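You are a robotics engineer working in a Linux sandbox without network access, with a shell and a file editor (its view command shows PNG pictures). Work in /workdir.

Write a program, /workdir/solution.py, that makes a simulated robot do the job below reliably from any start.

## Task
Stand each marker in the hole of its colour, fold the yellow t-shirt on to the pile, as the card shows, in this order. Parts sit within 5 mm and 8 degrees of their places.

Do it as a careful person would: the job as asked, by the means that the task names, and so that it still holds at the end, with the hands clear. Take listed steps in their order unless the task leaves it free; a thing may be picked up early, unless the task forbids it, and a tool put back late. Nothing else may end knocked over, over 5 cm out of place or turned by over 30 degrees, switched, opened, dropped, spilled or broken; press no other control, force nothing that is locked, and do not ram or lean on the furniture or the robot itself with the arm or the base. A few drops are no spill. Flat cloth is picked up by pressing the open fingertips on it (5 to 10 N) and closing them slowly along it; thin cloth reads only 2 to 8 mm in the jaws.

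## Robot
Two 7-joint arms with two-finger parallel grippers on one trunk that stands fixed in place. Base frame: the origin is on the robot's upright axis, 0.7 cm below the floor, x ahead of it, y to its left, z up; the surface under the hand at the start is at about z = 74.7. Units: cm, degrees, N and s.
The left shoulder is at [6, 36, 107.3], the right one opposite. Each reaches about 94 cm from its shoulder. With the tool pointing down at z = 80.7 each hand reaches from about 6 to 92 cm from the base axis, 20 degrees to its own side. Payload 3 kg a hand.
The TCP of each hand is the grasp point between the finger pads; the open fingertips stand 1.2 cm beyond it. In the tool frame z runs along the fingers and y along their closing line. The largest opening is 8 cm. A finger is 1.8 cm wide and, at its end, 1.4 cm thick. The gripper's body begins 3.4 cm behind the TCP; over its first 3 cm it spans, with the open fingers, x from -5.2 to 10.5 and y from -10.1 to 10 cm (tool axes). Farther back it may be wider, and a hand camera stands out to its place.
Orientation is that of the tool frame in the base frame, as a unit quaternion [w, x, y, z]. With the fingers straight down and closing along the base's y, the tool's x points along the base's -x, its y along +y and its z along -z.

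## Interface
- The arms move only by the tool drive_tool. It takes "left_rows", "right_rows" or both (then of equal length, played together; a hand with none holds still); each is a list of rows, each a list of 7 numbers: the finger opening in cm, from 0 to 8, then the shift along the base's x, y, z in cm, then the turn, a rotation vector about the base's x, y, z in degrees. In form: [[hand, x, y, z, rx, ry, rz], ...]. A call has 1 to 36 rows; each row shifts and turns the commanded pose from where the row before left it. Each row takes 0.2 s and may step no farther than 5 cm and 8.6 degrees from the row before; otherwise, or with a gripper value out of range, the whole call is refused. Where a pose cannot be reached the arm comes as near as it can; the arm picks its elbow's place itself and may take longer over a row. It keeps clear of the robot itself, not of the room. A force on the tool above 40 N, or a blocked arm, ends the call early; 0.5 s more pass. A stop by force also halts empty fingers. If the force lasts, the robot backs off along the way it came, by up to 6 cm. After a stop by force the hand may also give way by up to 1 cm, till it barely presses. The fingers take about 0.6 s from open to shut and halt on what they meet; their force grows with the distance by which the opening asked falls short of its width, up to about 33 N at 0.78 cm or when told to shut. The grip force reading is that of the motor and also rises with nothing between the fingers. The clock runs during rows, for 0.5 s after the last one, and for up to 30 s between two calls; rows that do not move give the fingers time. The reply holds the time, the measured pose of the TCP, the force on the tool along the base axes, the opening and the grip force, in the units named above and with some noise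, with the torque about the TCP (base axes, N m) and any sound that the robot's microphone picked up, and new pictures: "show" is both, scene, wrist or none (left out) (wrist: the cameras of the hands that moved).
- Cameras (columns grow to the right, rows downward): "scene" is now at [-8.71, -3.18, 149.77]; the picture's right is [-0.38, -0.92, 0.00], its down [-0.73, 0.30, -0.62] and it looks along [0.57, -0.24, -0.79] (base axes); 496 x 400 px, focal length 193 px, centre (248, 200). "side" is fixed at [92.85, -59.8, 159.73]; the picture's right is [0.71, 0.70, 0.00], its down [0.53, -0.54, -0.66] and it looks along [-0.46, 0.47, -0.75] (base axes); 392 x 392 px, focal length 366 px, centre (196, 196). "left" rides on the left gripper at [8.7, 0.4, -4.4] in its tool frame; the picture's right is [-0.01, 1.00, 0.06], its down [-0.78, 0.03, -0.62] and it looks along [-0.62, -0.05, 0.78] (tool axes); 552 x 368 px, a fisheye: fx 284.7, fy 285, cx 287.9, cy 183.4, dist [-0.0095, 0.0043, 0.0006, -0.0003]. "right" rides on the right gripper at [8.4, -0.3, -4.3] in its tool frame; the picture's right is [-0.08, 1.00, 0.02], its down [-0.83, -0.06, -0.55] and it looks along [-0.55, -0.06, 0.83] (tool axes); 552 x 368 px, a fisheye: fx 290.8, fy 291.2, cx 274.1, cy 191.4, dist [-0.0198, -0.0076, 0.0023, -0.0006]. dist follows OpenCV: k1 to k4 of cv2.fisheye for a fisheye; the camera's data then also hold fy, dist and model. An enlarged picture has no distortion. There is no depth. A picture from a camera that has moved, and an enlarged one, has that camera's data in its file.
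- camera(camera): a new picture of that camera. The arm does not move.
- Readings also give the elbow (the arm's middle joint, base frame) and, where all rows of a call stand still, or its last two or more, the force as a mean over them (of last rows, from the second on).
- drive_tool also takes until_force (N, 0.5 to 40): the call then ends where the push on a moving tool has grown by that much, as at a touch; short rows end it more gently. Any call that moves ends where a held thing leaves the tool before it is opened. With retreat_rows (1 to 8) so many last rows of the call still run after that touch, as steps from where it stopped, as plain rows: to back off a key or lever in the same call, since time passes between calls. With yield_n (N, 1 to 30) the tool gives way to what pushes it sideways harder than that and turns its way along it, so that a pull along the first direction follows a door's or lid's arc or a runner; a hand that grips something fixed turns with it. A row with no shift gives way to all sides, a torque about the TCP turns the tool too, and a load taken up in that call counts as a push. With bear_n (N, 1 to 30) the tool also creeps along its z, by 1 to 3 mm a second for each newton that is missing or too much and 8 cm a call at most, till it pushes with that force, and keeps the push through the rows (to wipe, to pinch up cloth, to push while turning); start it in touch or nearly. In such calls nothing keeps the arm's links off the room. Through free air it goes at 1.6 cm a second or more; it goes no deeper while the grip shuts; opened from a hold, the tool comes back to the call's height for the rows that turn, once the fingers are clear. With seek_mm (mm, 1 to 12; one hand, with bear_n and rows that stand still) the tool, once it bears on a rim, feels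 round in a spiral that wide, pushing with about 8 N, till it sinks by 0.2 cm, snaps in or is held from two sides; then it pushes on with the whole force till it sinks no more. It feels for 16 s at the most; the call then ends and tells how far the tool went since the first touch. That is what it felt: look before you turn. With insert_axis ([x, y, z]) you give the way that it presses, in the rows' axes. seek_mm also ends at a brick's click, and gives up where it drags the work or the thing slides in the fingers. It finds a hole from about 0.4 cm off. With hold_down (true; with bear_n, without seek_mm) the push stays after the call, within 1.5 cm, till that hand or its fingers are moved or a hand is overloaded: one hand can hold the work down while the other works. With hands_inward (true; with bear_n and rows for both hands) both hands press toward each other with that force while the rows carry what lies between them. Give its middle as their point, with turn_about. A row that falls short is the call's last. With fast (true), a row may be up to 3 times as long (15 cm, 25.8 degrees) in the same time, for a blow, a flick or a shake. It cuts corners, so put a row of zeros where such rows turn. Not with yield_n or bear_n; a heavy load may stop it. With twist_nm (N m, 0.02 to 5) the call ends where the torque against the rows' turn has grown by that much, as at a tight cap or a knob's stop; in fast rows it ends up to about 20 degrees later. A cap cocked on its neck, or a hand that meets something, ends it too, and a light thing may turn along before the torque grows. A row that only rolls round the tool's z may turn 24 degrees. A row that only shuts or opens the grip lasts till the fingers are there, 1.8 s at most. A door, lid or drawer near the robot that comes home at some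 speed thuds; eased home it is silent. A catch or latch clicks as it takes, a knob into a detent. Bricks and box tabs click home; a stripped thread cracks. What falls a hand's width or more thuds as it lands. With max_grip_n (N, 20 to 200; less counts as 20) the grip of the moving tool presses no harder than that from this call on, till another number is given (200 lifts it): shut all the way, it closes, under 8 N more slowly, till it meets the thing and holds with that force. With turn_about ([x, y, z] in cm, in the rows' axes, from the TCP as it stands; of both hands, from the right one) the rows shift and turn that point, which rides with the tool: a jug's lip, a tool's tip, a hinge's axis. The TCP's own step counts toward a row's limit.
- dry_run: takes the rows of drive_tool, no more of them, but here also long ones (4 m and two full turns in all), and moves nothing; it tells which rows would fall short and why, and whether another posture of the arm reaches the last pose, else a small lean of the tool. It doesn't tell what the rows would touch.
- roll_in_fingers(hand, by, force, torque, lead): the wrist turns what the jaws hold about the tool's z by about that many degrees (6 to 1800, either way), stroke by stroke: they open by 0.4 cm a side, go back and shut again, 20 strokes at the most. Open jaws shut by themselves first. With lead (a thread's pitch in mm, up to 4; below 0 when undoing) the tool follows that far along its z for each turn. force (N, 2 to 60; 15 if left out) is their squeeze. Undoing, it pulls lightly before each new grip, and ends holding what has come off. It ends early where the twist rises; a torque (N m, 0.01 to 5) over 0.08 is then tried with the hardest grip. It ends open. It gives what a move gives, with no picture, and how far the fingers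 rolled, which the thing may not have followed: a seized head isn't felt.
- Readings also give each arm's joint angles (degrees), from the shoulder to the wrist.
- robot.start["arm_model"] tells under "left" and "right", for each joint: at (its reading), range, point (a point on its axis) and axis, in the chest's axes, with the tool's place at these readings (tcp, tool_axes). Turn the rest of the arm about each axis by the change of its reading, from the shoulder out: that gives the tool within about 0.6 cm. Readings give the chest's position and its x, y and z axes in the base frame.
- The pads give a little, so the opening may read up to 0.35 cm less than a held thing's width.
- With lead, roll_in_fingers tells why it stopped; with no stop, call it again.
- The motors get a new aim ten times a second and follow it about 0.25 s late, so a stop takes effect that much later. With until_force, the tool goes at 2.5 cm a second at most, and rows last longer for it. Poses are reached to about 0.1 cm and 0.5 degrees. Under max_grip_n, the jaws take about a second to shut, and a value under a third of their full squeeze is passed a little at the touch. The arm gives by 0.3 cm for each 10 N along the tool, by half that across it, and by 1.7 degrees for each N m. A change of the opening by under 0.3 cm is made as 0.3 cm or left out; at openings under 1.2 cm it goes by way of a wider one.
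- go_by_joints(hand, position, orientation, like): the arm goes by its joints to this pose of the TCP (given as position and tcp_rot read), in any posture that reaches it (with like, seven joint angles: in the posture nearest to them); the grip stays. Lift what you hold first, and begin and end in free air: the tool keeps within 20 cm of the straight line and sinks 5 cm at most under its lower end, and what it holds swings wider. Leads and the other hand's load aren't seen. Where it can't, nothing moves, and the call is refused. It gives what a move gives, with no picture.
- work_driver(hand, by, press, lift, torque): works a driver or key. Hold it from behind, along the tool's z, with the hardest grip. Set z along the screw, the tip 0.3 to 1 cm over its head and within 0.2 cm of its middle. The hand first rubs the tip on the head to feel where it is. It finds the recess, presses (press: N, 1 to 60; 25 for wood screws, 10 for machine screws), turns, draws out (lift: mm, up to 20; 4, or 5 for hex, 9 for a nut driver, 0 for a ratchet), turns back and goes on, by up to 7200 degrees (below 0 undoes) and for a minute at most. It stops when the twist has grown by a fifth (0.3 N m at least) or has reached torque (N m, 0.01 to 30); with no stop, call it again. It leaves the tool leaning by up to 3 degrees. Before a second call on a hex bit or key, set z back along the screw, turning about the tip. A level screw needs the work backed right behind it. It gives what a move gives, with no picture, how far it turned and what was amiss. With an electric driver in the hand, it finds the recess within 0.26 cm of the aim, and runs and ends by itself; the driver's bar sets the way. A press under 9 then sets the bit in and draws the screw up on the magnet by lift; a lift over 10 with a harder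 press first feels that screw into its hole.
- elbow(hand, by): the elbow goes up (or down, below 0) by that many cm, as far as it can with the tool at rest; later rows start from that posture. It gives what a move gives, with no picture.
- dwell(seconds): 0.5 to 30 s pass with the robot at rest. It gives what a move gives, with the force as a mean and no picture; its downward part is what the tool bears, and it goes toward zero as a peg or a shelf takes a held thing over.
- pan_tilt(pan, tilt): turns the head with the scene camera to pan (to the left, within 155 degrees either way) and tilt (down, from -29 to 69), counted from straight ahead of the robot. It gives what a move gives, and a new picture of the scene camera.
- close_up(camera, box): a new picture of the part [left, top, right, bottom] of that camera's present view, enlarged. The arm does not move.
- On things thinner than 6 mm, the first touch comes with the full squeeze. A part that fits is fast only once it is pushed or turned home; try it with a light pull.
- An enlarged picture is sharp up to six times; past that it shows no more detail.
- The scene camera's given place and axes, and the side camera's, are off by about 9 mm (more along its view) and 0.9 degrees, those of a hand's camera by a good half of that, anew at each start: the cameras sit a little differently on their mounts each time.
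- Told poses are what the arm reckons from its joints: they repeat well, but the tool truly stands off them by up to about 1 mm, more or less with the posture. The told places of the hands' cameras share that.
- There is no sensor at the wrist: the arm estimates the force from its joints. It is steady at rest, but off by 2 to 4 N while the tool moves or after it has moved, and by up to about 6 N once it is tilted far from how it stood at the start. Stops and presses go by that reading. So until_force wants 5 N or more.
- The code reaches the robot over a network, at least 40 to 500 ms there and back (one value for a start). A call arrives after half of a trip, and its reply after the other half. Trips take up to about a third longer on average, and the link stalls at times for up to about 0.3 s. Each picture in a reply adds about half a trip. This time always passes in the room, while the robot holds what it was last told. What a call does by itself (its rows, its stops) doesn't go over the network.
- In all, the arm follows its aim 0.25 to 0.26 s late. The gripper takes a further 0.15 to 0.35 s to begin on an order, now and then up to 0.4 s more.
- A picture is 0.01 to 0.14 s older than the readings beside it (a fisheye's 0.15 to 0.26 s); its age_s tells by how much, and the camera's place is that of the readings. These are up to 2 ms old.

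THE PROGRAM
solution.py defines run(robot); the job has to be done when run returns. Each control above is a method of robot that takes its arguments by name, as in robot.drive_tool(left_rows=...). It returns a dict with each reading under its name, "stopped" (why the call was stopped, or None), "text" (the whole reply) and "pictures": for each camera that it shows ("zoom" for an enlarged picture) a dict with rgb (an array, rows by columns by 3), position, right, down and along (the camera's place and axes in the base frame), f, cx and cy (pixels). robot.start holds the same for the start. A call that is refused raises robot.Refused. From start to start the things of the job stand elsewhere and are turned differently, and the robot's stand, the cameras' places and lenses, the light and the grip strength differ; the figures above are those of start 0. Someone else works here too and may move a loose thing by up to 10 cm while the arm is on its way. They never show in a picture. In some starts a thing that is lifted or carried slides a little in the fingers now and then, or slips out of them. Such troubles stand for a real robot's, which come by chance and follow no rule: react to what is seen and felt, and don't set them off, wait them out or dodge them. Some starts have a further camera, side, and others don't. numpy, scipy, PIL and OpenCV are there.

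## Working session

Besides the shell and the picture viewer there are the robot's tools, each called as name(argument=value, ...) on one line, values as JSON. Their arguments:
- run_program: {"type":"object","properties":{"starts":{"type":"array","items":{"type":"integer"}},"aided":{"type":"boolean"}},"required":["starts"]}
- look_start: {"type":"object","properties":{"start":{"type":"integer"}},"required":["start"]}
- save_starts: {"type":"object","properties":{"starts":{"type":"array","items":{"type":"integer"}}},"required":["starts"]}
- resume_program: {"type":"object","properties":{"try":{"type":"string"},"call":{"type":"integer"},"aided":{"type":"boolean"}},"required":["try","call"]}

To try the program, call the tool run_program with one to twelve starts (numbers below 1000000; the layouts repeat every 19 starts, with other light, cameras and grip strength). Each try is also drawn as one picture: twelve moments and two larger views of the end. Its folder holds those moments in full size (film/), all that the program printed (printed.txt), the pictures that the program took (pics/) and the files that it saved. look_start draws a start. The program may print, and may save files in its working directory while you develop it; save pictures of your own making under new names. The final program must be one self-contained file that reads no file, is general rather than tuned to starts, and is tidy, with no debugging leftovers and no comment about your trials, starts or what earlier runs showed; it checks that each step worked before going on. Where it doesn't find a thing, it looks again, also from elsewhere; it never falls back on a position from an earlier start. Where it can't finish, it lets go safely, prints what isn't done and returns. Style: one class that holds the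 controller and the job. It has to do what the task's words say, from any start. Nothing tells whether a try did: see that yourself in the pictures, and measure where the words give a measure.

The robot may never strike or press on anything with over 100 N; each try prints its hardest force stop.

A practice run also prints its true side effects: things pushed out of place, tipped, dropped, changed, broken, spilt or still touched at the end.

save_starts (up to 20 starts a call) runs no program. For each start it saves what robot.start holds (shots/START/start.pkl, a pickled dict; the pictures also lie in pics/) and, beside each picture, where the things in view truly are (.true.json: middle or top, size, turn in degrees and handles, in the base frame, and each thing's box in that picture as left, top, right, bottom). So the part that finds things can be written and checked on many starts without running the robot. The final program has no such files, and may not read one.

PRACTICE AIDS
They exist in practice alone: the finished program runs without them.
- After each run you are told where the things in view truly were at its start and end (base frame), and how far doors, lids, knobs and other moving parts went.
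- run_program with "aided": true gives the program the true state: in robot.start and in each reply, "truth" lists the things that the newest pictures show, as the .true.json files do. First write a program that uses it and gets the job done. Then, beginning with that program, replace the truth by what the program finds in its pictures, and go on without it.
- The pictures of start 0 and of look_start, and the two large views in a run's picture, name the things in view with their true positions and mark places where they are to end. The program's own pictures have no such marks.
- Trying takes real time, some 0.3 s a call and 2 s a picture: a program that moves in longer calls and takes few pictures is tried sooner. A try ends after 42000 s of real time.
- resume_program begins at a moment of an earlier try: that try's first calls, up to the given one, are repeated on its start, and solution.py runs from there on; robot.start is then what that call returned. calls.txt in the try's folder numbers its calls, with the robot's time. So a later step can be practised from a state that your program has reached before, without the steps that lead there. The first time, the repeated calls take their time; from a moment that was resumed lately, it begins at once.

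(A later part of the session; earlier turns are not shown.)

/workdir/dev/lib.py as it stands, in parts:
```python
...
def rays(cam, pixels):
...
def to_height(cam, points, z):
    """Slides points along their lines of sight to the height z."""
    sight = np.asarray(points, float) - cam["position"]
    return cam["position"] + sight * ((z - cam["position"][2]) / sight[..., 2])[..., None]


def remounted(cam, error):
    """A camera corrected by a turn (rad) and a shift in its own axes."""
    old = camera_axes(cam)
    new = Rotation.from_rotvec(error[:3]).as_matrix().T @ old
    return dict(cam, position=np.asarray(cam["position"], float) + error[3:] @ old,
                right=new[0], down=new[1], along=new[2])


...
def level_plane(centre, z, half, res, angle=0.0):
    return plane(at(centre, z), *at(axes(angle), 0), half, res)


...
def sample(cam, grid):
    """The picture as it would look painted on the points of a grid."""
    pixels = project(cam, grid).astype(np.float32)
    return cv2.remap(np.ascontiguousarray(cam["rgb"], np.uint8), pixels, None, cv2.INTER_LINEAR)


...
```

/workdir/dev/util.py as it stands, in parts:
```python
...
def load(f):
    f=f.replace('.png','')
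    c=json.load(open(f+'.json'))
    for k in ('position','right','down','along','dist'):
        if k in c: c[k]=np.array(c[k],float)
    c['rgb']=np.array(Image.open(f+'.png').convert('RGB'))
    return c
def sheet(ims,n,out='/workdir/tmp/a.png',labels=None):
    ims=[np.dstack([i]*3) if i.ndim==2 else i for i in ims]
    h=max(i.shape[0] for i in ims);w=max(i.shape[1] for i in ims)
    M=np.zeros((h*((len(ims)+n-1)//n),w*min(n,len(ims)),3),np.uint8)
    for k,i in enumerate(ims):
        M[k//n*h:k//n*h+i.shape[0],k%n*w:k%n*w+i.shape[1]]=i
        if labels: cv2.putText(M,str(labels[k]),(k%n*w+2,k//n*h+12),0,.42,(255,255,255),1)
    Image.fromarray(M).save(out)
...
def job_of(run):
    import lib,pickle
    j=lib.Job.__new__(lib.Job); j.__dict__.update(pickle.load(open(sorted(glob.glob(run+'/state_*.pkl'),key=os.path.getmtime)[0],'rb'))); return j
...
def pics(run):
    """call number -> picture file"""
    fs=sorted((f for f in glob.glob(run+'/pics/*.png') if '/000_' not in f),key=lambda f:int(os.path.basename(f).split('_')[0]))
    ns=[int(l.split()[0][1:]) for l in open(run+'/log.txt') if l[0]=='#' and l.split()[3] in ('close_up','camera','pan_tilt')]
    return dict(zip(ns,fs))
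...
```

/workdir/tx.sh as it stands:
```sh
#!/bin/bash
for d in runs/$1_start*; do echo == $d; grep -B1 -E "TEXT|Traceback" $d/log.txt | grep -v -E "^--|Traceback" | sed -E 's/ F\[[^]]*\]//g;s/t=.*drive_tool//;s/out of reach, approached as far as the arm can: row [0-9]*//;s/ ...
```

View /workdir/tmp/a.png

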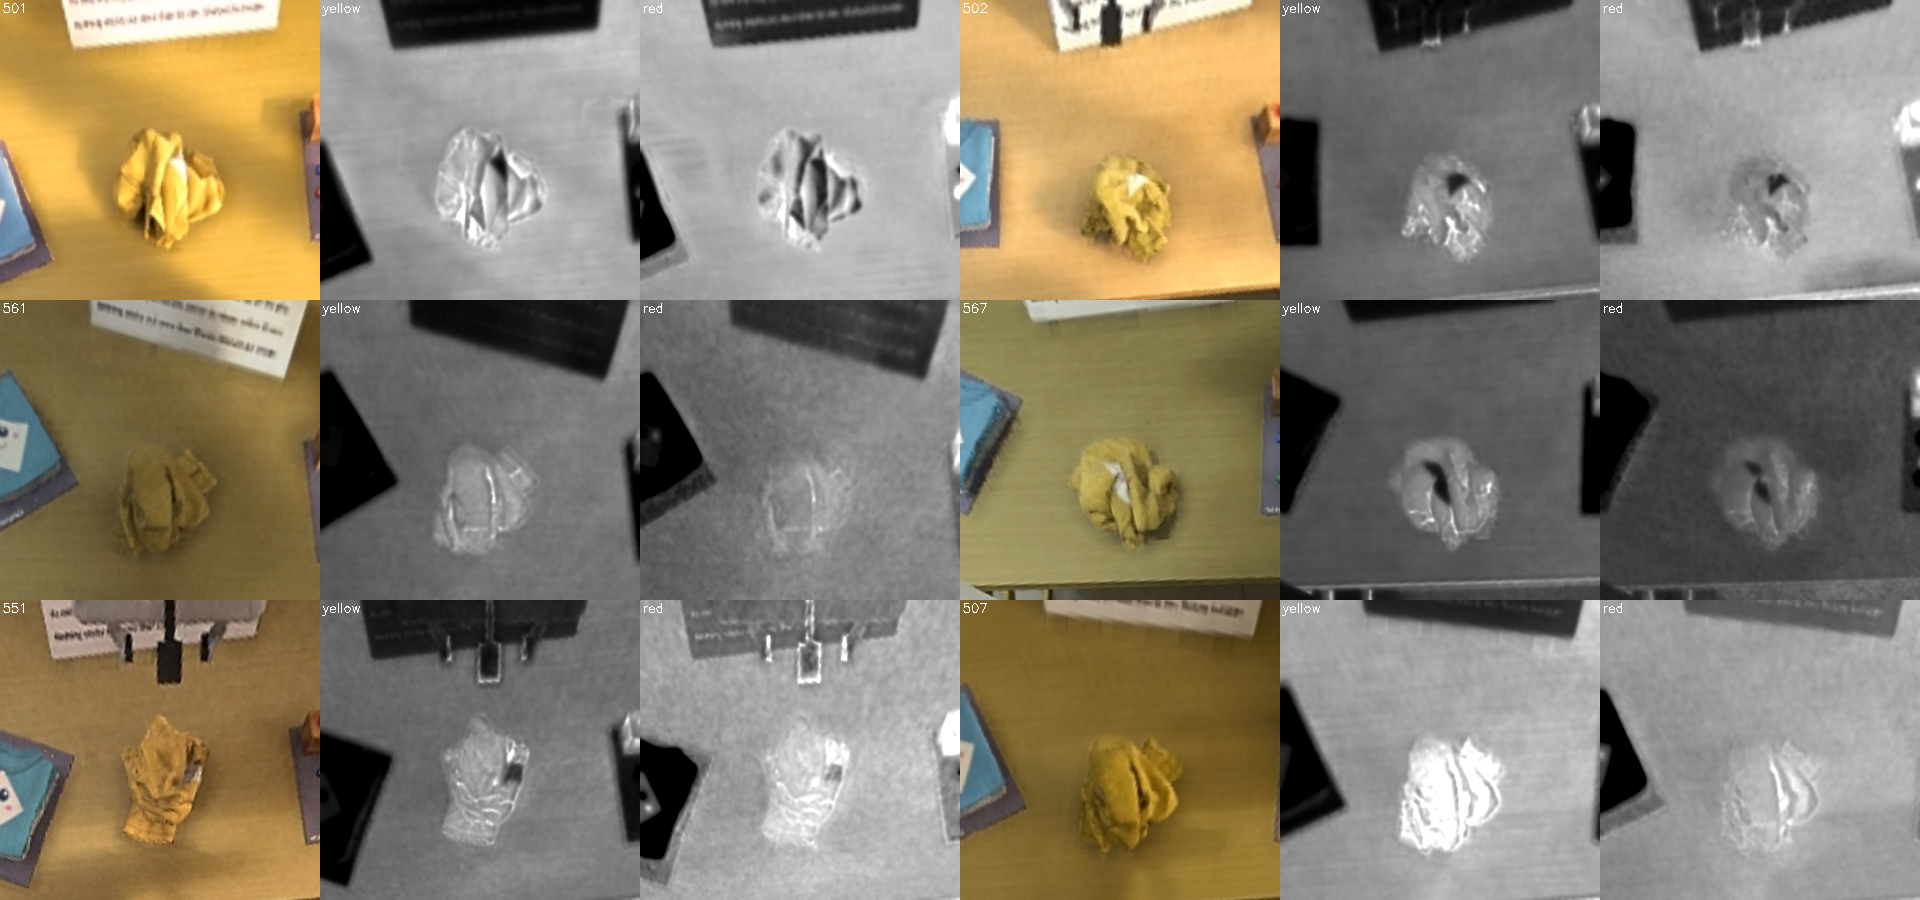

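```bash
cd /workdir; for s in 101 102 112; do echo == $s; grep -E "^DRAW|draw_board|^SLID|^pile" runs/034_start$s/log.txt | sed -E 's/ t=.*drive_tool//; s/<draw_board<slide_pile|<draw_board<draw_board//; s/STOP stopped in (row [0-9]*).*(changed by|limit at [0-9]*).*/STOP \1 \2/; s/np.float64//g; s/array//g; s/([0-9]\.[0-9][0-9])[0-9]*/\1/g; s/, /,/g' | cut -c1-200 | head -${N:-46}; done; python3 -c "
import pickle,glob
for s in (101,102,112): print(pickle.load(open(glob.glob(f'runs/034_start{s}/state*')[0],'rb'))['table'])"
```

```text
== 101
pile namespace(middle=([65.71,50.25]),angle=18.43,length=22.12,width=18.40,rims={-1: (15.0),1: (12.79)}) middle [57.4  10.75]
pile namespace(middle=([65.68,50.23]),angle=18.43,length=22.12,width=18.48,rims={-1: (13.09),1: (12.89)}) middle [57.4  10.75]
DRAW (([53.4 ,29.91]),18.43) [65.68 50.23] 18.43 {'name': 'shirt board','centre': [65.4,50.4,74.6],'size': [21.8,26.1,0.6],'yaw': -74.0,'tilt': 0,'foot_top_z': [74.3,75.0]}
#214 travel<come_to<draw_board l[77.46,54.26,77.19] F[1.8,-0.9,2.9] gap7.97 q[-41,71,44,64,-46,68,-158] 
#215 draw_board l[77.55,54.32,76.51] F[2.6,-1.1,2.6] gap7.97 q[-40,72,44,63,-46,67,-158] STOP row 13 changed by
#216 draw_board l[77.56,54.23,76.41] F[2.1,-0.6,4.7] gap7.97 q[-40,72,44,63,-46,67,-158] 
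#217 draw_board l[65.26,34.07,76.24] F[5.5,5.8,15.6] gap7.97 q[-43,53,46,108,-50,48,-130] 
#218 draw_board l[66.25,34.28,82.46] F[0.4,-0.9,-1.6] gap7.97 q[-46,48,51,108,-44,54,-134] 
SLID True (([53.4 ,29.91]),18.43) [53.19 30.42] 16.43
pile namespace(middle=([53.18,30.34]),angle=17.10,length=22.13,width=18.38,rims={-1: (13.09),1: (12.79)}) middle [52.2   1.95]
DRAW (([65.68,50.23]),18.43) [53.18 30.34] 17.10 {'name': 'shirt board','centre': [52.9,30.7,74.6],'size': [21.8,26.1,0.6],'yaw': -75.0,'tilt': 0,'foot_top_z': [74.3,75.0]}
#245 travel<come_to<draw_board l[64.93,33.94,76.86] F[2.0,1.5,1.9] gap7.74 q[-46,55,50,109,-52,50,-130] 
#246 draw_board l[64.89,33.98,76.31] F[2.6,0.6,1.0] gap8.0 q[-45,55,49,108,-53,50,-130] STOP row 11 changed by
#247 draw_board l[64.9,33.96,76.3] F[1.3,0.4,5.1] gap8.0 q[-45,55,49,108,-53,50,-130] 
#248 draw_board l[74.77,49.76,75.69] F[1.2,-0.1,4.7] gap8.0 q[-43,67,44,77,-47,62,-151] STOP row 23 limit at 69
#249 draw_board l[76.23,50.25,82.61] F[1.3,-0.3,-0.4] gap8.0 q[-42,62,46,74,-43,68,-154] 
DRAW (([65.68,50.23]),18.43) [62.16 43.91] 20.43 {'name': 'shirt board','centre': [61.6,44.2,74.6],'size': [21.8,26.1,0.6],'yaw': -73.0,'tilt': 0,'foot_top_z': [74.3,75.0]}
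#254 travel<come_to<draw_board l[73.72,48.16,76.92] F[1.9,0.3,-0.1] gap8.0 q[-44,63,44,82,-45,60,-148] 
#255 draw_board l[73.84,48.14,76.25] F[1.1,0.3,0.3] gap8.0 q[-43,64,43,82,-46,59,-147] STOP row 12 changed by
#256 draw_board l[73.79,48.16,76.26] F[0.0,-0.3,3.9] gap8.0 q[-43,64,43,82,-46,59,-148] 
#257 draw_board l[77.31,53.88,76.15] F[-3.1,-3.8,18.0] gap7.97 q[-39,71,42,65,-44,66,-158] 
#258 draw_board l[78.58,54.52,82.06] F[1.4,0.1,-1.1] gap8.0 q[-39,68,43,61,-41,71,-160] 
SLID True (([65.68,50.23]),18.43) [65.16 49.44] 20.43
== 102
pile namespace(middle=([42.36,43.03]),angle=24.34,length=22.13,width=18.44,rims={-1: (13.6),1: (13.39)}) middle [49.4   3.61]
pile namespace(middle=([42.39,42.97]),angle=25.01,length=22.15,width=18.43,rims={-1: (13.6),1: (13.39)}) middle [49.4   3.61]
DRAW (([38.8,39.1]),25.01) [42.39 42.97] 25.01 {'name': 'shirt board','centre': [42.2,43.1,74.8],'size': [20.6,27.1,0.6],'yaw': -67.0,'tilt': 0,'foot_top_z': [74.5,75.1]}
#213 travel<come_to<draw_board l[54.06,48.44,77.31] F[-0.3,0.7,0.9] gap7.99 q[-30,31,15,123,-7,45,-166] 
#214 draw_board l[54.15,48.47,76.54] F[0.0,0.7,1.4] gap7.99 q[-30,33,14,123,-8,44,-165] STOP row 11 limit at 40
#215 draw_board l[54.21,48.53,76.53] F[0.1,0.9,2.2] gap7.99 q[-30,33,14,122,-8,44,-165] 
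#216 draw_board l[54.2,48.52,76.56] F[1.0,1.1,0.2] gap7.99 q[-30,33,14,122,-8,44,-165] STOP row 2 limit at 40
#217 draw_board l[55.56,49.19,83.47] F[-0.6,0.1,-1.9] gap7.99 q[-32,25,16,121,-6,53,-166] 
DRAW (([38.8,39.1]),25.01) [42.25 42.78] 25.01 {'name': 'shirt board','centre': [42.2,43.1,74.8],'size': [20.6,27.1,0.6],'yaw': -67.0,'tilt': 0,'foot_top_z': [74.5,75.1]}
#222 travel<come_to<draw_board l[54.1,48.29,77.29] F[1.2,1.2,3.0] gap7.99 q[-32,32,16,123,-8,44,-165] 
#223 draw_board l[54.03,48.28,76.55] F[0.3,2.1,0.5] gap7.99 q[-32,32,16,123,-9,43,-165] STOP row 10 changed by
#224 draw_board l[54.06,48.25,76.54] F[-2.6,3.6,12.6] gap7.99 q[-32,32,16,123,-9,43,-164] 
#225 draw_board l[54.08,48.22,76.55] F[-0.3,2.3,0.0] gap7.99 q[-32,32,16,123,-9,43,-164] STOP row 3 limit at 40
#226 draw_board l[55.45,48.89,83.56] F[0.6,0.4,-2.2] gap7.99 q[-33,25,18,122,-6,52,-166] 
DRAW (([38.8,39.1]),25.01) [42.31 42.55] 25.01 {'name': 'shirt board','centre': [42.2,43.1,74.8],'size': [20.6,27.1,0.6],'yaw': -67.0,'tilt': 0,'foot_top_z': [74.5,75.1]}
#231 travel<come_to<draw_board l[54.26,48.15,77.32] F[0.8,1.6,3.4] gap7.99 q[-34,32,18,123,-10,45,-164] 
#232 draw_board l[54.1,48.16,76.54] F[0.5,1.5,-0.7] gap7.99 q[-34,33,18,123,-10,44,-164] STOP row 10 changed by
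#233 draw_board l[54.13,48.17,76.53] F[-1.2,0.9,5.6] gap7.99 q[-34,33,18,123,-10,44,-163] 
#234 draw_board l[50.73,44.77,76.52] F[4.8,6.7,11.8] gap7.99 q[-33,29,19,132,-10,38,-161] 
#235 draw_board l[51.76,45.19,82.93] F[-0.5,0.9,-2.2] gap7.99 q[-36,21,23,131,-6,48,-164] 
SLID True (([38.8,39.1]),25.01) [39.49 39.34] 25.01
pile namespace(middle=([39.68,39.77]),angle=23.96,length=20.98,width=18.27,rims={-1: (14.29),1: (12.7)}) middle [49.8   3.21]
DRAW (([42.39,42.97]),25.01) [39.68 39.77] 23.96 {'name': 'shirt board','centre': [38.8,39.8,74.8],'size': [20.6,27.1,0.6],'yaw': -67.0,'tilt': 0,'foot_top_z': [74.5,75.1]}
#310 travel<come_to<draw_board l[50.66,44.8,77.11] F[2.1,1.6,1.3] gap7.99 q[-24,27,11,132,-3,40,-167] 
#311 draw_board l[50.7,44.79,76.52] F[1.7,0.9,-0.7] gap7.99 q[-24,28,11,131,-3,39,-167] STOP row 9 changed by
#312 draw_board l[50.68,44.73,76.51] F[-0.1,0.6,5.4] gap7.99 q[-24,28,11,131,-3,39,-167] 
#313 draw_board l[50.68,44.74,76.51] F[1.2,1.2,-0.2] gap7.99 q[-24,28,11,132,-3,39,-167] STOP row 4 limit at 40
#314 draw_board l[52.1,45.35,83.45] F[0.2,0.9,-2.1] gap7.99 q[-26,19,13,130,-1,49,-168] 
DRAW (([42.39,42.97]),25.01) [40.33 40.14] 23.01 {'name': 'shirt board','centre': [38.8,39.8,74.8],'size': [20.6,27.1,0.6],'yaw': -67.0,'tilt': 0,'foot_top_z': [74.5,75.1]}
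#319 travel<come_to<draw_board l[51.72,45.07,77.25] F[-0.8,2.2,-0.3] gap7.99 q[-21,28,8,130,-1,41,-169] 
#320 draw_board l[51.71,45.08,76.27] F[0.2,1.4,-0.4] gap7.99 q[-21,29,8,129,-1,40,-169] STOP row 13 changed by
#321 draw_board l[51.72,45.08,76.26] F[-1.7,0.9,5.2] gap7.99 q[-21,29,8,129,-1,40,-169] 
#322 draw_board l[53.6,48.13,76.22] F[0.5,0.6,24.4] gap7.99 q[-23,32,7,124,-2,42,-170] 
#323 draw_board l[54.57,48.59,82.19] F[-0.6,2.2,-3.2] gap7.99 q[-24,25,8,123,-1,50,-170] 
SLID True (([42.39,42.97]),25.01) [42.16 42.76] 25.01
pile namespace(middle=([41.95,42.46]),angle=26.56,length=20.60,width=18.13,rims={-1: (14.79),1: (12.2)}) middle [49.4   3.61]
pile namespace(middle=([41.95,42.47]),angle=26.56,length=20.60,width=18.08,rims={-1: (14.79),1: (12.2)}) middle [49.4   3.61]
DRAW (([40.29,37.63]),26.56) [41.95 42.47] 26.56 {'name': 'shirt board','centre': [40.6,42.3,74.8],'size': [20.6,27.1,0.6],'yaw': -65.0,'tilt': 0,'foot_top_z': [74.5,75.1]}
#402 travel<come_to<draw_board l[52.47,47.7,77.37] F[1.9,2.6,1.1] gap7.99 q[-28,29,13,127,-5,42,-166] 
#403 draw_board l[52.64,47.75,76.78] F[1.5,3.0,2.1] gap7.99 q[-28,30,12,127,-5,41,-166] STOP row 11 changed by
#404 draw_board l[52.54,47.73,76.69] F[1.9,3.1,4.5] gap7.99 q[-28,30,12,127,-5,41,-166] 
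#405 draw_board l[52.61,47.74,76.58] F[0.6,1.5,1.5] gap7.99 q[-28,30,12,127,-5,41,-166] STOP row 4 limit at 40
#406 draw_board l[53.89,48.36,83.51] F[-0.4,1.4,-1.2] gap7.99 q[-30,22,14,126,-3,50,-167] 
DRAW (([40.29,37.63]),26.56) [42.49 42.43] 26.56 {'name': 'shirt board','centre': [40.6,42.3,74.8],'size': [20.6,27.1,0.6],'yaw': -65.0,'tilt': 0,'foot_top_z': [74.5,75.1]}
#411 travel<come_to<draw_board l[52.91,47.69,77.2] F[-0.1,1.8,1.0] gap7.99 q[-30,30,14,126,-6,42,-165] 
#412 draw_board l[53.01,47.76,76.85] F[1.1,1.2,3.5] gap7.99 q[-30,30,14,126,-6,42,-165] STOP row 9 changed by
== 112
pile namespace(middle=([57.19,57.78]),angle=-23.19,length=22.39,width=18.78,rims={-1: (14.7),1: (14.5)}) middle [57.   18.31]
pile namespace(middle=([57.11,57.79]),angle=-23.19,length=22.32,width=18.75,rims={-1: (14.7),1: (14.39)}) middle [57.   18.31]
DRAW (([55.45,42.31]),-23.19) [57.11 57.79] -23.19 {'name': 'shirt board','centre': [57.1,58.0,73.6],'size': [21.0,28.6,0.6],'yaw': -114.0,'tilt': 0,'foot_top_z': [73.3,73.9]}
#191 travel<come_to<draw_board l[69.93,52.24,75.94] F[-0.1,1.4,1.4] gap7.97 q[-22,67,21,61,-36,88,-18] 
#192 draw_board l[69.99,52.28,75.37] F[0.9,0.9,0.6] gap7.97 q[-22,67,21,60,-36,88,-19] STOP row 10 changed by
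#193 draw_board l[70.02,52.3,75.36] F[-0.6,0.7,5.1] gap7.97 q[-21,68,21,60,-36,88,-19] 
#194 draw_board l[67.91,37.01,75.15] F[0.9,0.2,26.6] gap7.97 q[-13,61,24,74,-33,84,-4] 
#195 draw_board l[68.8,36.43,80.83] F[-0.8,2.3,-0.4] gap7.97 q[-13,58,25,71,-30,90,-7] 
DRAW (([55.45,42.31]),-23.19) [56.43 47.67] -39.19 {'name': 'shirt board','centre': [56.6,48.1,73.6],'size': [21.0,28.6,0.6],'yaw': -130.0,'tilt': 0,'foot_top_z': [73.3,73.9]}
#200 travel<come_to<draw_board l[67.26,38.88,76.12] F[0.1,0.8,1.5] gap7.97 q[-16,57,25,82,-40,80,-16] 
#201 draw_board l[67.29,38.9,75.38] F[0.9,0.6,2.1] gap7.97 q[-16,58,24,81,-40,80,-16] STOP row 11 changed by
#202 draw_board l[67.3,38.9,75.38] F[-0.7,0.7,6.9] gap7.97 q[-15,58,24,81,-40,80,-16] 
#203 draw_board l[68.06,37.69,75.15] F[1.5,10.0,22.3] gap7.99 q[-14,62,23,73,-33,84,-4] 
#204 draw_board l[68.71,36.32,80.93] F[-0.2,0.8,-0.4] gap7.97 q[-13,57,25,71,-29,90,-7] 
DRAW (([55.45,42.31]),-23.19) [56.16 47.21] -39.19 {'name': 'shirt board','centre': [56.5,48.0,73.6],'size': [21.0,28.6,0.6],'yaw': -131.0,'tilt': 0,'foot_top_z': [73.3,73.9]}
#209 travel<come_to<draw_board l[66.91,38.39,76.02] F[0.4,0.5,1.7] gap7.97 q[-16,56,25,82,-40,80,-15] 
#210 draw_board l[66.94,38.44,75.36] F[0.5,0.3,2.7] gap7.97 q[-15,57,24,82,-40,79,-15] STOP row 11 changed by
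#211 draw_board l[66.91,38.4,75.35] F[-0.6,0.0,7.1] gap7.97 q[-15,57,24,82,-40,79,-15] 
#212 draw_board l[67.97,37.54,75.19] F[-2.6,7.1,24.4] gap7.99 q[-14,61,23,73,-32,84,-4] 
#213 draw_board l[68.72,36.25,81.02] F[0.4,1.7,0.1] gap7.97 q[-13,57,24,72,-29,90,-7] 
DRAW (([55.45,42.31]),-23.19) [55.93 46.76] -39.19 {'name': 'shirt board','centre': [56.3,47.9,73.6],'size': [21.0,28.6,0.6],'yaw': -131.0,'tilt': 0,'foot_top_z': [73.3,73.9]}
#218 travel<come_to<draw_board l[66.68,38.05,75.98] F[0.7,1.3,0.9] gap7.97 q[-15,56,25,83,-40,80,-15] 
#219 draw_board l[66.77,37.99,75.33] F[0.1,1.2,0.4] gap7.97 q[-14,57,24,82,-40,80,-14] STOP row 11 changed by
#220 draw_board l[66.74,38.0,75.33] F[0.3,1.3,5.1] gap7.98 q[-15,57,24,83,-40,79,-14] 
#221 draw_board l[67.87,37.28,75.19] F[-3.9,2.4,27.9] gap7.97 q[-14,61,23,74,-32,84,-4] 
#222 draw_board l[68.62,36.28,80.95] F[-0.1,1.5,1.1] gap7.97 q[-14,57,25,72,-29,90,-7] 
SLID False (([55.45,42.31]),-23.19) [55.86 46.47] -39.19
pile namespace(middle=([56.32,47.44]),angle=-41.18,length=22.38,width=18.70,rims={-1: (14.79),1: (14.29)}) middle [51.8  12.31]
DRAW (([57.11,57.79]),-23.19) [56.32 47.44] -41.18 {'name': 'shirt board','centre': [56.2,47.8,73.6],'size': [21.0,28.6,0.6],'yaw': -132.0,'tilt': 0,'foot_top_z': [73.3,73.9]}
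#253 travel<come_to<draw_board l[45.64,56.86,76.0] F[0.6,-0.7,0.7] gap7.99 q[-36,25,11,142,61,14,-128] 
#254 draw_board l[45.59,56.88,75.23] F[1.2,-0.5,1.3] gap7.99 q[-37,26,11,141,62,14,-129] STOP row 11 changed by
#255 draw_board l[45.59,56.89,75.2] F[0.5,-0.7,6.9] gap7.99 q[-37,26,11,141,62,14,-129] 
#256 draw_board l[44.07,63.22,74.99] F[-1.3,-3.4,23.1] gap7.99 q[-41,28,8,137,66,14,-121] 
#257 draw_board l[43.02,64.25,81.22] F[-1.3,-0.1,0.1] gap7.99 q[-38,17,3,144,56,17,-112] 
DRAW (([57.11,57.79]),-23.19) [56.29 52.63] -41.19 {'name': 'shirt board','centre': [56.2,52.7,73.6],'size': [21.0,28.6,0.6],'yaw': -132.0,'tilt': 0,'foot_top_z': [73.3,73.9]}
#262 travel<come_to<draw_board l[45.61,62.11,75.39] F[-0.2,0.2,0.7] gap7.99 q[-38,28,6,137,58,16,-131] 
#263 draw_board l[45.57,62.08,75.33] F[0.5,0.3,1.9] gap7.99 q[-38,28,6,137,58,17,-130] STOP row 5 changed by
#264 draw_board l[45.56,62.09,75.28] F[-1.5,0.5,7.1] gap7.99 q[-38,28,6,137,57,17,-130] 
#265 draw_board l[44.11,63.16,74.99] F[-1.1,-4.2,20.1] gap7.99 q[-39,28,7,137,66,14,-122] 
#266 draw_board l[42.97,64.35,81.41] F[-1.2,-1.5,0.1] gap7.99 q[-37,16,1,143,56,18,-112] 
DRAW (([57.11,57.79]),-23.19) [56.33 52.92] -41.19 {'name': 'shirt board','centre': [56.2,52.7,73.6],'size': [21.0,28.6,0.6],'yaw': -132.0,'tilt': 0,'foot_top_z': [73.3,73.9]}
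#271 travel<come_to<draw_board l[45.62,62.45,75.43] F[-0.9,-0.2,0.3] gap7.99 q[-37,28,5,137,58,16,-131] 
#272 draw_board l[45.63,62.52,75.26] F[0.6,0.1,1.7] gap7.99 q[-37,28,5,136,58,17,-130] STOP row 6 changed by
#273 draw_board l[45.61,62.55,75.21] F[0.9,-0.8,6.9] gap7.99 q[-37,28,5,136,57,17,-130] 
#274 draw_board l[44.08,63.41,74.93] F[-0.4,1.5,19.8] gap7.97 q[-39,28,6,137,67,14,-122] 
#275 draw_board l[42.99,64.33,81.28] F[-0.4,-0.7,0.5] gap7.99 q[-36,17,1,143,56,18,-112] 
74.32
74.55
73.28
```

```bash
cd /workdir; for s in 112 100 105 113; do echo == $s; grep -E "^DRAW|draw_board|^SLID" runs/034_start$s/log.txt | sed -E 's/ t=.*drive_tool//; s/<draw_board<slide_pile|<draw_board<draw_board//; s/STOP stopped in (row [0-9]*).*(changed by|limit at [0-9]*).*/STOP \1 \2/; s/np.float64//g; s/array//g; s/([0-9]\.[0-9][0-9])[0-9]*/\1/g; s/, /,/g; s/ q\[[^]]*\]//; s/.name.: .shirt board.,//; s/,.tilt.*//' | cut -c1-200 | awk '/DRAW|SLID/{k=0; print; next} {k++; if (k==2||k==4) print}' | tail -22; done; cd dev; python3 - <<'E'
from util import *
from lib import *
import pickle
ims=[];L=[]
for s,ns in ((102,(211,238,307,400)),(101,(243,252,261)),(112,(189,198,355))):
    run=f'../runs/034_start{s}'; P=pics(run); j=job_of(run)
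    for n in ns:
        k=min((k for k in P if 'left' in P[k]),key=lambda k:abs(k-n)); c=remounted(load(P[k]),j.mount['left'])
        ctr=to_height(c,c['position']+rays(c,[288,150]),j.table+4)
        g=level_plane(ctr,j.table+3.6,(22,20),.1); im=sample(c,g); ims.append(np.clip(im*(200/np.percentile(im,95)),0,255).astype(np.uint8)); L.append(f'{s} {k} {c["position"].round()}')
sheet(ims,5,labels=L)
E
```

```text
== 112
#274 draw_board l[44.08,63.41,74.93] F[-0.4,1.5,19.8] gap7.97 
DRAW (([57.11,57.79]),-23.19) [56.47 53.21] -41.19 {'centre': [56.1,52.6,73.6],'size': [21.0,28.6,0.6],'yaw': -132.0
#281 draw_board l[45.82,62.58,75.22] F[0.3,0.6,1.5] gap7.99 STOP row 6 changed by
#283 draw_board l[44.19,63.44,75.01] F[3.9,3.3,21.4] gap7.92 
SLID False (([57.11,57.79]),-23.19) [56.44 53.35] -41.19
DRAW (([55.41,42.49]),-41.18) [56.1  52.17] -41.18 {'centre': [56.0,52.5,73.6],'size': [21.0,28.6,0.6],'yaw': -132.0
#356 draw_board l[66.35,43.03,75.37] F[0.3,2.7,1.5] gap7.99 STOP row 11 changed by
#358 draw_board l[65.36,38.31,74.76] F[-0.3,1.3,1.9] gap7.99 STOP row 10 limit at 45
DRAW (([55.41,42.49]),-41.18) [56.01 50.29] -43.18 {'centre': [55.9,51.2,73.6],'size': [21.0,28.6,0.6],'yaw': -133.0
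#365 draw_board l[66.2,40.79,75.11] F[1.3,0.7,2.5] gap7.99 STOP row 12 changed by
#367 draw_board l[65.57,38.67,74.78] F[1.4,3.3,4.2] gap7.97 STOP row 8 limit at 45
DRAW (([55.41,42.49]),-41.18) [55.92 49.73] -43.18 {'centre': [55.8,51.2,73.6],'size': [21.0,28.6,0.6],'yaw': -133.0
#374 draw_board l[66.04,40.19,74.87] F[0.8,2.3,2.4] gap7.99 STOP row 14 changed by
#376 draw_board l[65.16,38.1,74.8] F[-6.5,2.3,6.8] gap7.91 STOP row 7 limit at 50
DRAW (([55.41,42.49]),-41.18) [55.83 49.3 ] -43.18 {'centre': [55.8,51.2,73.6],'size': [21.0,28.6,0.6],'yaw': -133.0
#383 draw_board l[66.23,40.27,74.81] F[0.9,0.0,3.0] gap7.99 STOP row 14 changed by
#385 draw_board l[65.79,38.94,74.77] F[0.3,0.4,4.0] gap7.99 STOP row 7 limit at 50
SLID False (([55.41,42.49]),-41.18) [55.65 48.87] -43.18
DRAW (([57.11,57.79]),-23.19) [56.03 50.78] -43.02 {'centre': [55.8,51.2,73.6],'size': [21.0,28.6,0.6],'yaw': -133.0
#411 draw_board l[65.98,41.45,75.37] F[0.5,1.6,2.4] gap7.99 STOP row 11 changed by
#413 draw_board l[69.45,52.52,75.33] F[-0.4,-6.1,17.8] gap7.99 
SLID True (([57.11,57.79]),-23.19) [57.04 57.48] -29.19
== 100
DRAW (([40.09,36.14]),33.69) [48.5  54.52] 33.69 {'centre': [48.4,54.6,73.5],'size': [22.6,26.0,0.6],'yaw': -58.0
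#226 draw_board l[58.94,61.59,75.23] F[-0.4,-0.2,1.6] gap7.77 STOP row 12 changed by
#228 draw_board l[50.59,43.26,75.22] F[-1.7,6.0,12.0] gap7.79 
SLID True (([40.09,36.14]),33.69) [40.26 36.28] 33.69
DRAW (([48.5 ,54.52]),33.69) [40.23 36.14] 33.68 {'centre': [39.9,36.3,73.5],'size': [22.6,26.0,0.6],'yaw': -58.0
#266 draw_board l[50.51,42.94,75.25] F[-0.1,1.1,1.5] gap7.79 STOP row 10 changed by
#268 draw_board l[50.5,42.92,75.25] F[-1.2,0.3,3.3] gap7.79 STOP row 3 limit at 40
DRAW (([48.5 ,54.52]),33.69) [40.64 36.27] 35.69 {'centre': [39.9,36.3,73.5],'size': [22.6,26.0,0.6],'yaw': -58.0
#275 draw_board l[50.72,43.62,75.18] F[-1.6,-0.1,3.8] gap7.79 STOP row 11 changed by
#277 draw_board l[58.85,61.25,75.07] F[-5.1,-4.3,25.4] gap7.77 
SLID True (([48.5 ,54.52]),33.69) [48.3  54.24] 33.69
== 105
DRAW (([52.5 ,25.66]),32.31) [56.09 29.53] 32.31 {'centre': [56.0,29.6,73.7],'size': [20.2,28.0,0.6],'yaw': -59.0
#201 draw_board l[67.41,36.76,75.51] F[1.3,1.5,1.0] gap7.81 STOP row 9 changed by
#203 draw_board l[63.88,32.68,75.5] F[3.6,1.8,13.7] gap7.81 
SLID True (([52.5 ,25.66]),32.31) [52.53 25.77] 32.31
DRAW (([56.09,29.53]),32.31) [52.6  25.76] 32.00 {'centre': [52.6,26.1,73.7],'size': [20.2,28.0,0.6],'yaw': -59.0
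#224 draw_board l[64.05,32.96,75.49] F[0.1,-0.4,0.1] gap7.79 STOP row 10 changed by
#226 draw_board l[65.89,34.83,75.31] F[-0.6,1.4,0.9] gap7.79 STOP row 7 limit at 40
DRAW (([56.09,29.53]),32.31) [53.96 27.17] 32.31 {'centre': [54.0,27.4,73.7],'size': [20.2,28.0,0.6],'yaw': -60.0
#233 draw_board l[65.46,34.44,75.48] F[1.0,1.9,0.1] gap7.79 STOP row 10 changed by
#235 draw_board l[67.48,36.48,75.23] F[2.7,-1.4,19.5] gap7.94 
SLID True (([56.09,29.53]),32.31) [55.24 28.97] 32.31
== 113
DRAW (([55.98,37.35]),-14.03) [58.6  39.29] -14.03 {'centre': [58.6,39.5,74.2],'size': [20.9,28.6,0.6],'yaw': -106.0
#212 draw_board l[71.73,36.02,75.86] F[0.4,-0.1,1.7] gap7.83 STOP row 12 changed by
#214 draw_board l[69.21,34.29,75.82] F[6.2,2.0,13.9] gap7.77 
SLID True (([55.98,37.35]),-14.03) [56.1  37.59] -14.03
DRAW (([58.6 ,39.29]),-14.03) [56.02 37.55] -14.03 {'centre': [56.0,37.8,74.2],'size': [20.9,28.6,0.6],'yaw': -106.0
#237 draw_board l[69.13,34.25,75.86] F[-0.2,-0.7,1.1] gap8.01 STOP row 12 changed by
#239 draw_board l[71.7,36.04,75.83] F[0.1,-1.4,19.7] gap8.01 
SLID True (([58.6 ,39.29]),-14.03) [58.51 39.23] -14.03
```

View /workdir/tmp/a.png

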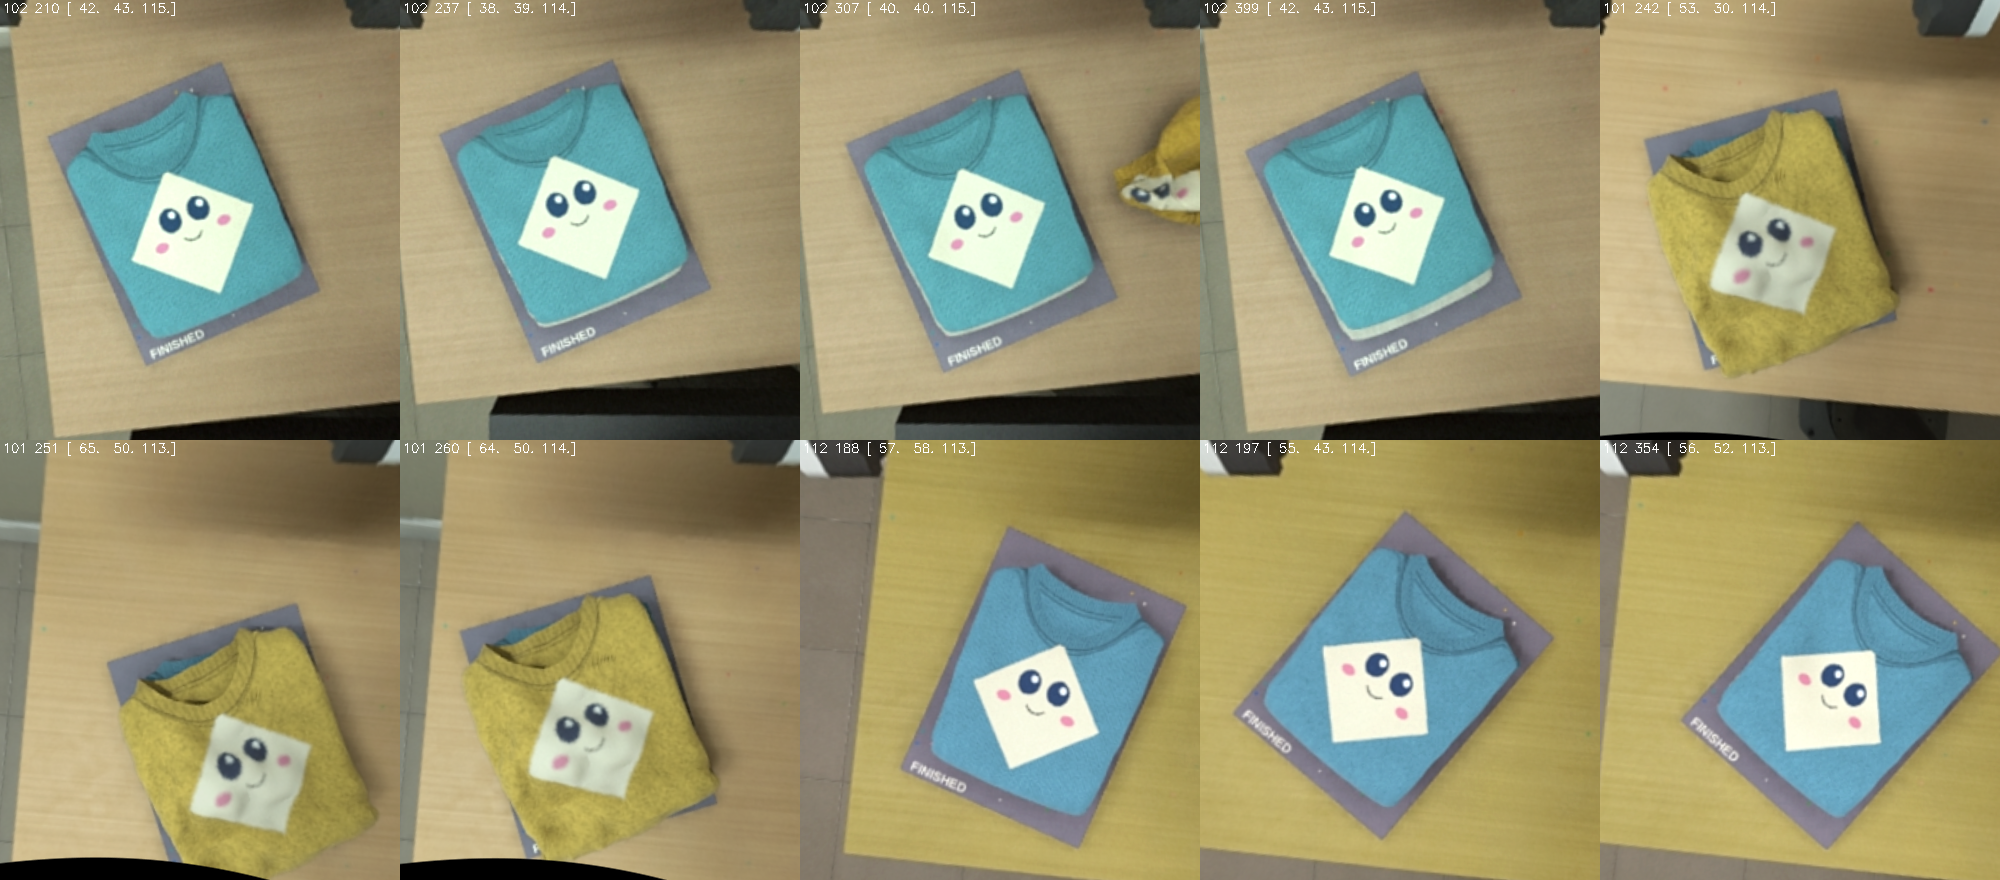

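```bash
cd /workdir; for s in 100 101 102 105 107 110 113 116 112; do echo == $s; grep -A1 -E "^#.*(lay_on_pile|take_packet|pat<)" runs/034_start$s/log.txt | grep -E "carry|let_go|pat<|gather|TEXT" | grep -v -E "park" | sed -E 's/ t=.*drive_tool//; s/ F\[[^]]*\]//g; s/, /,/g; s/<fold_shirt//; s/\| (left|right) joints allow.*//' | cut -c1-230 | head -${N:-8}; done
```

```text
== 100
#238 carry<take_packet<lay_on_pile l[34.11,7.56,104.06] gap0.82 q[34,-30,11,155,14,44,-33] r[39.68,-5.82,103.96] gap0.75 q[15,-17,23,141,23,54,-90] 
#239 carry<lay_on_pile l[46.95,49.65,103.65] gap0.8 q[6,-26,-27,152,-5,39,-71] r[55.03,37.06,103.53] gap0.75 q[43,53,21,61,-12,32,-66] 
#240 carry<lay_on_pile l[29.45,38.02,80.73] gap0.78 q[13,-2,-18,170,0,34,-59] r[37.45,25.49,80.57] gap0.75 q[53,42,9,108,-18,10,-46] 
#241 let_go<lay_on_pile l[27.33,36.67,93.07] gap3.49 q[12,-22,-16,163,-4,76,-53] r[35.5,24.04,92.96] gap3.55 q[48,24,16,116,-14,20,-48] 
#248 pat<square_up<square_up r[26.2,29.71,78.73] gap7.75 q[45,51,32,97,-52,39,-107] 
#253 pat<square_up<square_up l[33.97,47.67,78.34] gap7.79 q[99,-15,-131,172,0,-2,-89] 
#259 pat<square_up<square_up r[28.62,27.02,78.78] gap7.75 q[43,48,30,102,-51,35,-109] 
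#284 pat<square_up<square_up l[35.9,45.64,78.76] gap7.79 q[-48,13,14,157,-115,4,115] 
== 101
#227 carry<take_packet<lay_on_pile l[40.47,7.25,105.12] gap0.86 q[-3,-26,39,145,33,50,-63] r[43.54,-6.14,105.04] gap0.83 q[7,-14,27,137,23,53,-83] 
#228 carry<lay_on_pile l[63.47,41.11,104.64] gap0.83 q[-24,1,17,125,15,43,-89] r[67.59,27.4,104.49] gap0.8 q[33,53,20,59,-13,32,-58] 
#229 carry<lay_on_pile l[43.42,34.84,81.65] gap0.83 q[-13,7,16,161,21,9,-87] r[47.53,21.25,81.71] gap0.8 q[45,42,7,105,-24,12,-33] 
#230 let_go<lay_on_pile l[41.02,34.09,94.02] gap3.55 q[-12,-21,15,161,16,43,-80] r[45.2,20.35,93.93] gap3.49 q[42,26,14,112,-19,22,-36] 
#236 pat<square_up<square_up l[49.08,43.71,79.55] gap7.74 q[-40,19,26,148,11,14,-98] 
#240 pat<square_up<square_up l[46.46,41.89,79.53] gap7.74 q[-35,16,25,153,22,12,-104] 
#264 pat<square_up<square_up l[57.58,60.62,79.71] gap8.0 q[-60,36,31,120,-13,31,-91] 
#268 pat<square_up<square_up l[51.46,43.64,79.75] gap8.0 q[-24,20,7,146,-47,4,49] 
== 102
#245 carry<take_packet<lay_on_pile l[35.29,6.95,105.47] gap0.73 q[-81,46,127,150,-39,56,2] r[39.9,-7.17,105.42] gap0.73 q[16,-19,20,142,22,55,-86] 
#246 carry<lay_on_pile l[47.9,51.74,104.99] gap0.73 q[-122,72,112,141,-62,74,-43] r[53.97,37.85,104.96] gap0.73 q[46,51,18,60,-15,32,-51] 
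#247 carry<lay_on_pile l[28.75,43.15,82.02] gap0.73 q[-127,66,82,162,-65,75,-37] r[34.86,29.26,82.0] gap0.76 q[59,42,6,102,-26,17,-26] 
#248 let_go<lay_on_pile l[26.4,42.13,94.41] gap3.5 q[-132,69,104,158,-38,97,-36] r[32.55,28.23,94.35] gap3.53 q[58,26,10,109,-20,26,-30] 
#425 carry<take_packet<lay_on_pile l[32.1,7.19,105.38] gap0.76 q[6,-42,39,154,40,56,-58] r[35.5,-5.87,105.43] gap0.79 q[6,-29,34,146,34,57,-86] 
#426 carry<lay_on_pile l[47.91,49.96,104.93] gap0.76 q[-23,-21,1,148,18,45,-100] r[53.33,37.07,104.98] gap0.79 q[39,53,31,59,-25,40,-46] 
#427 carry<lay_on_pile l[28.49,41.81,81.94] gap0.73 q[-24,-4,6,169,13,40,-92] r[33.96,28.95,82.02] gap0.79 q[51,43,14,103,-41,16,-13] 
#428 let_go<lay_on_pile l[26.2,40.91,94.43] gap3.53 q[-26,-23,8,162,8,80,-85] r[31.58,27.98,94.45] gap3.5 q[46,27,24,110,-32,26,-19] 
== 105
#213 carry<take_packet<lay_on_pile l[35.22,-6.74,104.16] gap0.77 q[59,-9,-4,138,0,36,-4] r[41.46,-17.54,104.15] gap0.68 q[8,-23,13,146,23,61,-113] 
#214 carry<lay_on_pile l[60.04,38.06,103.75] gap0.77 q[38,-7,-41,135,4,34,-64] r[66.77,27.13,103.72] gap0.68 q[35,51,16,61,2,33,-83] 
#215 carry<lay_on_pile l[42.2,26.88,80.74] gap0.79 q[44,10,-27,162,3,8,-41] r[49.0,16.1,80.8] gap0.68 q[37,40,14,113,3,7,-77] 
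#216 let_go<lay_on_pile l[40.13,25.64,93.16] gap3.5 q[45,-21,-30,161,-22,41,-22] r[47.04,14.72,93.15] gap3.5 q[34,22,16,120,6,18,-77] 
== 107
#251 carry<take_packet<lay_on_pile l[41.65,-5.42,104.83] gap0.71 q[-51,23,101,130,-22,44,-18] r[43.38,-18.16,104.77] gap0.65 q[-2,-25,22,147,28,57,-96] 
#252 carry<lay_on_pile l[69.82,29.29,104.37] gap0.68 q[-64,38,78,110,-37,50,-48] r[72.64,16.26,104.3] gap0.65 q[23,48,23,62,-10,46,-62] 
#253 carry<lay_on_pile l[49.27,24.78,81.41] gap0.68 q[-44,28,44,142,-113,8,29] r[52.13,11.8,81.41] gap0.65 q[35,38,8,115,-22,6,-38] 
#254 let_go<lay_on_pile l[46.85,24.29,93.81] gap3.5 q[-105,26,110,158,-55,22,-22] r[49.7,11.09,93.64] gap3.47 q[28,20,18,122,-16,17,-42] 
== 110
#231 carry<take_packet<lay_on_pile l[43.79,-17.4,103.64] gap0.7 q[6,18,51,115,-19,35,11] r[50.7,-27.89,103.69] gap0.75 q[-10,-9,13,134,23,66,-133] 
#232 carry<lay_on_pile l[68.26,26.23,103.32] gap0.7 q[-40,16,50,115,0,41,-78] r[69.23,13.12,103.38] gap0.73 q[26,42,16,68,-5,55,-54] 
#233 carry<lay_on_pile l[47.31,24.78,80.24] gap0.7 q[-16,22,27,160,1,-20,-77] r[48.28,11.6,80.38] gap0.75 q[49,36,-3,121,-20,0,-26] 
#234 let_go<lay_on_pile l[44.8,24.54,92.77] gap3.51 q[-43,-26,65,158,58,34,-110] r[45.73,11.36,92.76] gap3.56 q[47,17,2,128,-16,13,-29] 
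== 113
#225 carry<take_packet<lay_on_pile l[40.69,-0.29,104.71] gap0.78 q[101,-20,-54,140,-24,41,10] r[48.41,-10.71,104.63] gap0.65 q[4,-7,22,129,19,61,-111] 
#226 carry<lay_on_pile l[70.45,40.75,104.36] gap0.75 q[108,-52,-98,101,-39,65,-84] r[67.1,27.92,104.33] gap0.65 q[45,51,2,60,-6,30,-24] 
#227 carry<lay_on_pile l[50.1,45.77,81.39] gap0.75 q[80,-56,-116,144,-67,25,-84] r[46.8,32.95,81.34] gap0.65 q[66,57,-8,76,-12,27,0] 
#228 let_go<lay_on_pile l[47.6,46.43,93.81] gap3.56 q[57,-56,-88,151,-50,40,-90] r[44.33,33.55,93.76] gap3.56 q[68,43,-7,81,-12,37,-1] 
== 116
#196 carry<take_packet<lay_on_pile l[34.11,1.88,104.47] gap0.74 q[-3,-32,49,146,40,54,-65] r[35.53,-12.34,104.5] gap0.81 q[11,-34,23,154,29,56,-81] 
#197 carry<lay_on_pile l[62.71,44.2,104.14] gap0.74 q[-27,3,16,122,16,49,-110] r[62.75,29.42,104.11] gap0.76 q[37,51,22,58,-22,42,-31] 
#198 carry<lay_on_pile l[41.75,44.24,81.12] gap0.74 q[-25,7,13,158,45,19,-142] r[41.76,29.43,81.1] gap0.76 q[54,49,8,91,-37,26,2] 
#199 let_go<lay_on_pile l[39.23,44.15,93.58] gap3.54 q[-31,-20,13,160,25,48,-123] r[39.27,29.43,93.49] gap3.47 q[53,34,13,96,-32,36,-2] 
== 112
#231 carry<take_packet<lay_on_pile l[43.23,8.32,104.07] gap0.48 q[7,-18,27,143,23,47,-63] r[45.41,-6.12,103.98] gap0.66 q[-2,-11,35,135,22,52,-79] 
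#232 carry<lay_on_pile l[70.38,45.14,103.57] gap0.43 q[-13,23,-3,94,32,73,-159] r[60.51,33.75,103.5] gap0.63 q[45,52,11,59,-14,31,12] 
#233 carry<lay_on_pile l[55.8,57.76,82.27] gap0.42 q[-31,30,-3,118,52,57,-202] r[46.45,45.78,83.05] gap0.62 q[66,90,-9,26,-5,14,32] 
   TEXT right hand out of reach,approached as far as the arm can: row 14 (row 14: the arm is stretched; short by 1.2 cm and 0.0 degrees) 
#395 carry<take_packet<lay_on_pile l[39.97,6.39,104.0] gap0.73 q[-2,-25,40,146,35,48,-67] r[41.91,-6.39,103.89] gap0.8 q[9,-16,27,141,26,51,-81] 
#396 carry<lay_on_pile l[70.03,46.79,103.69] gap0.71 q[-23,26,4,90,33,78,-162] r[60.98,37.08,103.51] gap0.76 q[55,58,-2,58,18,7,-5] 
#397 carry<lay_on_pile l[61.83,54.26,90.19] gap0.71 q[-31,27,4,110,42,64,-186] r[53.19,44.01,90.65] gap0.76 q[63,86,-13,26,9,15,20] 
   TEXT right hand out of reach,approached as far as the arm can: row 9 (row 9: the arm is stretched; short by 1.0 cm and 0.0 degrees) 
```

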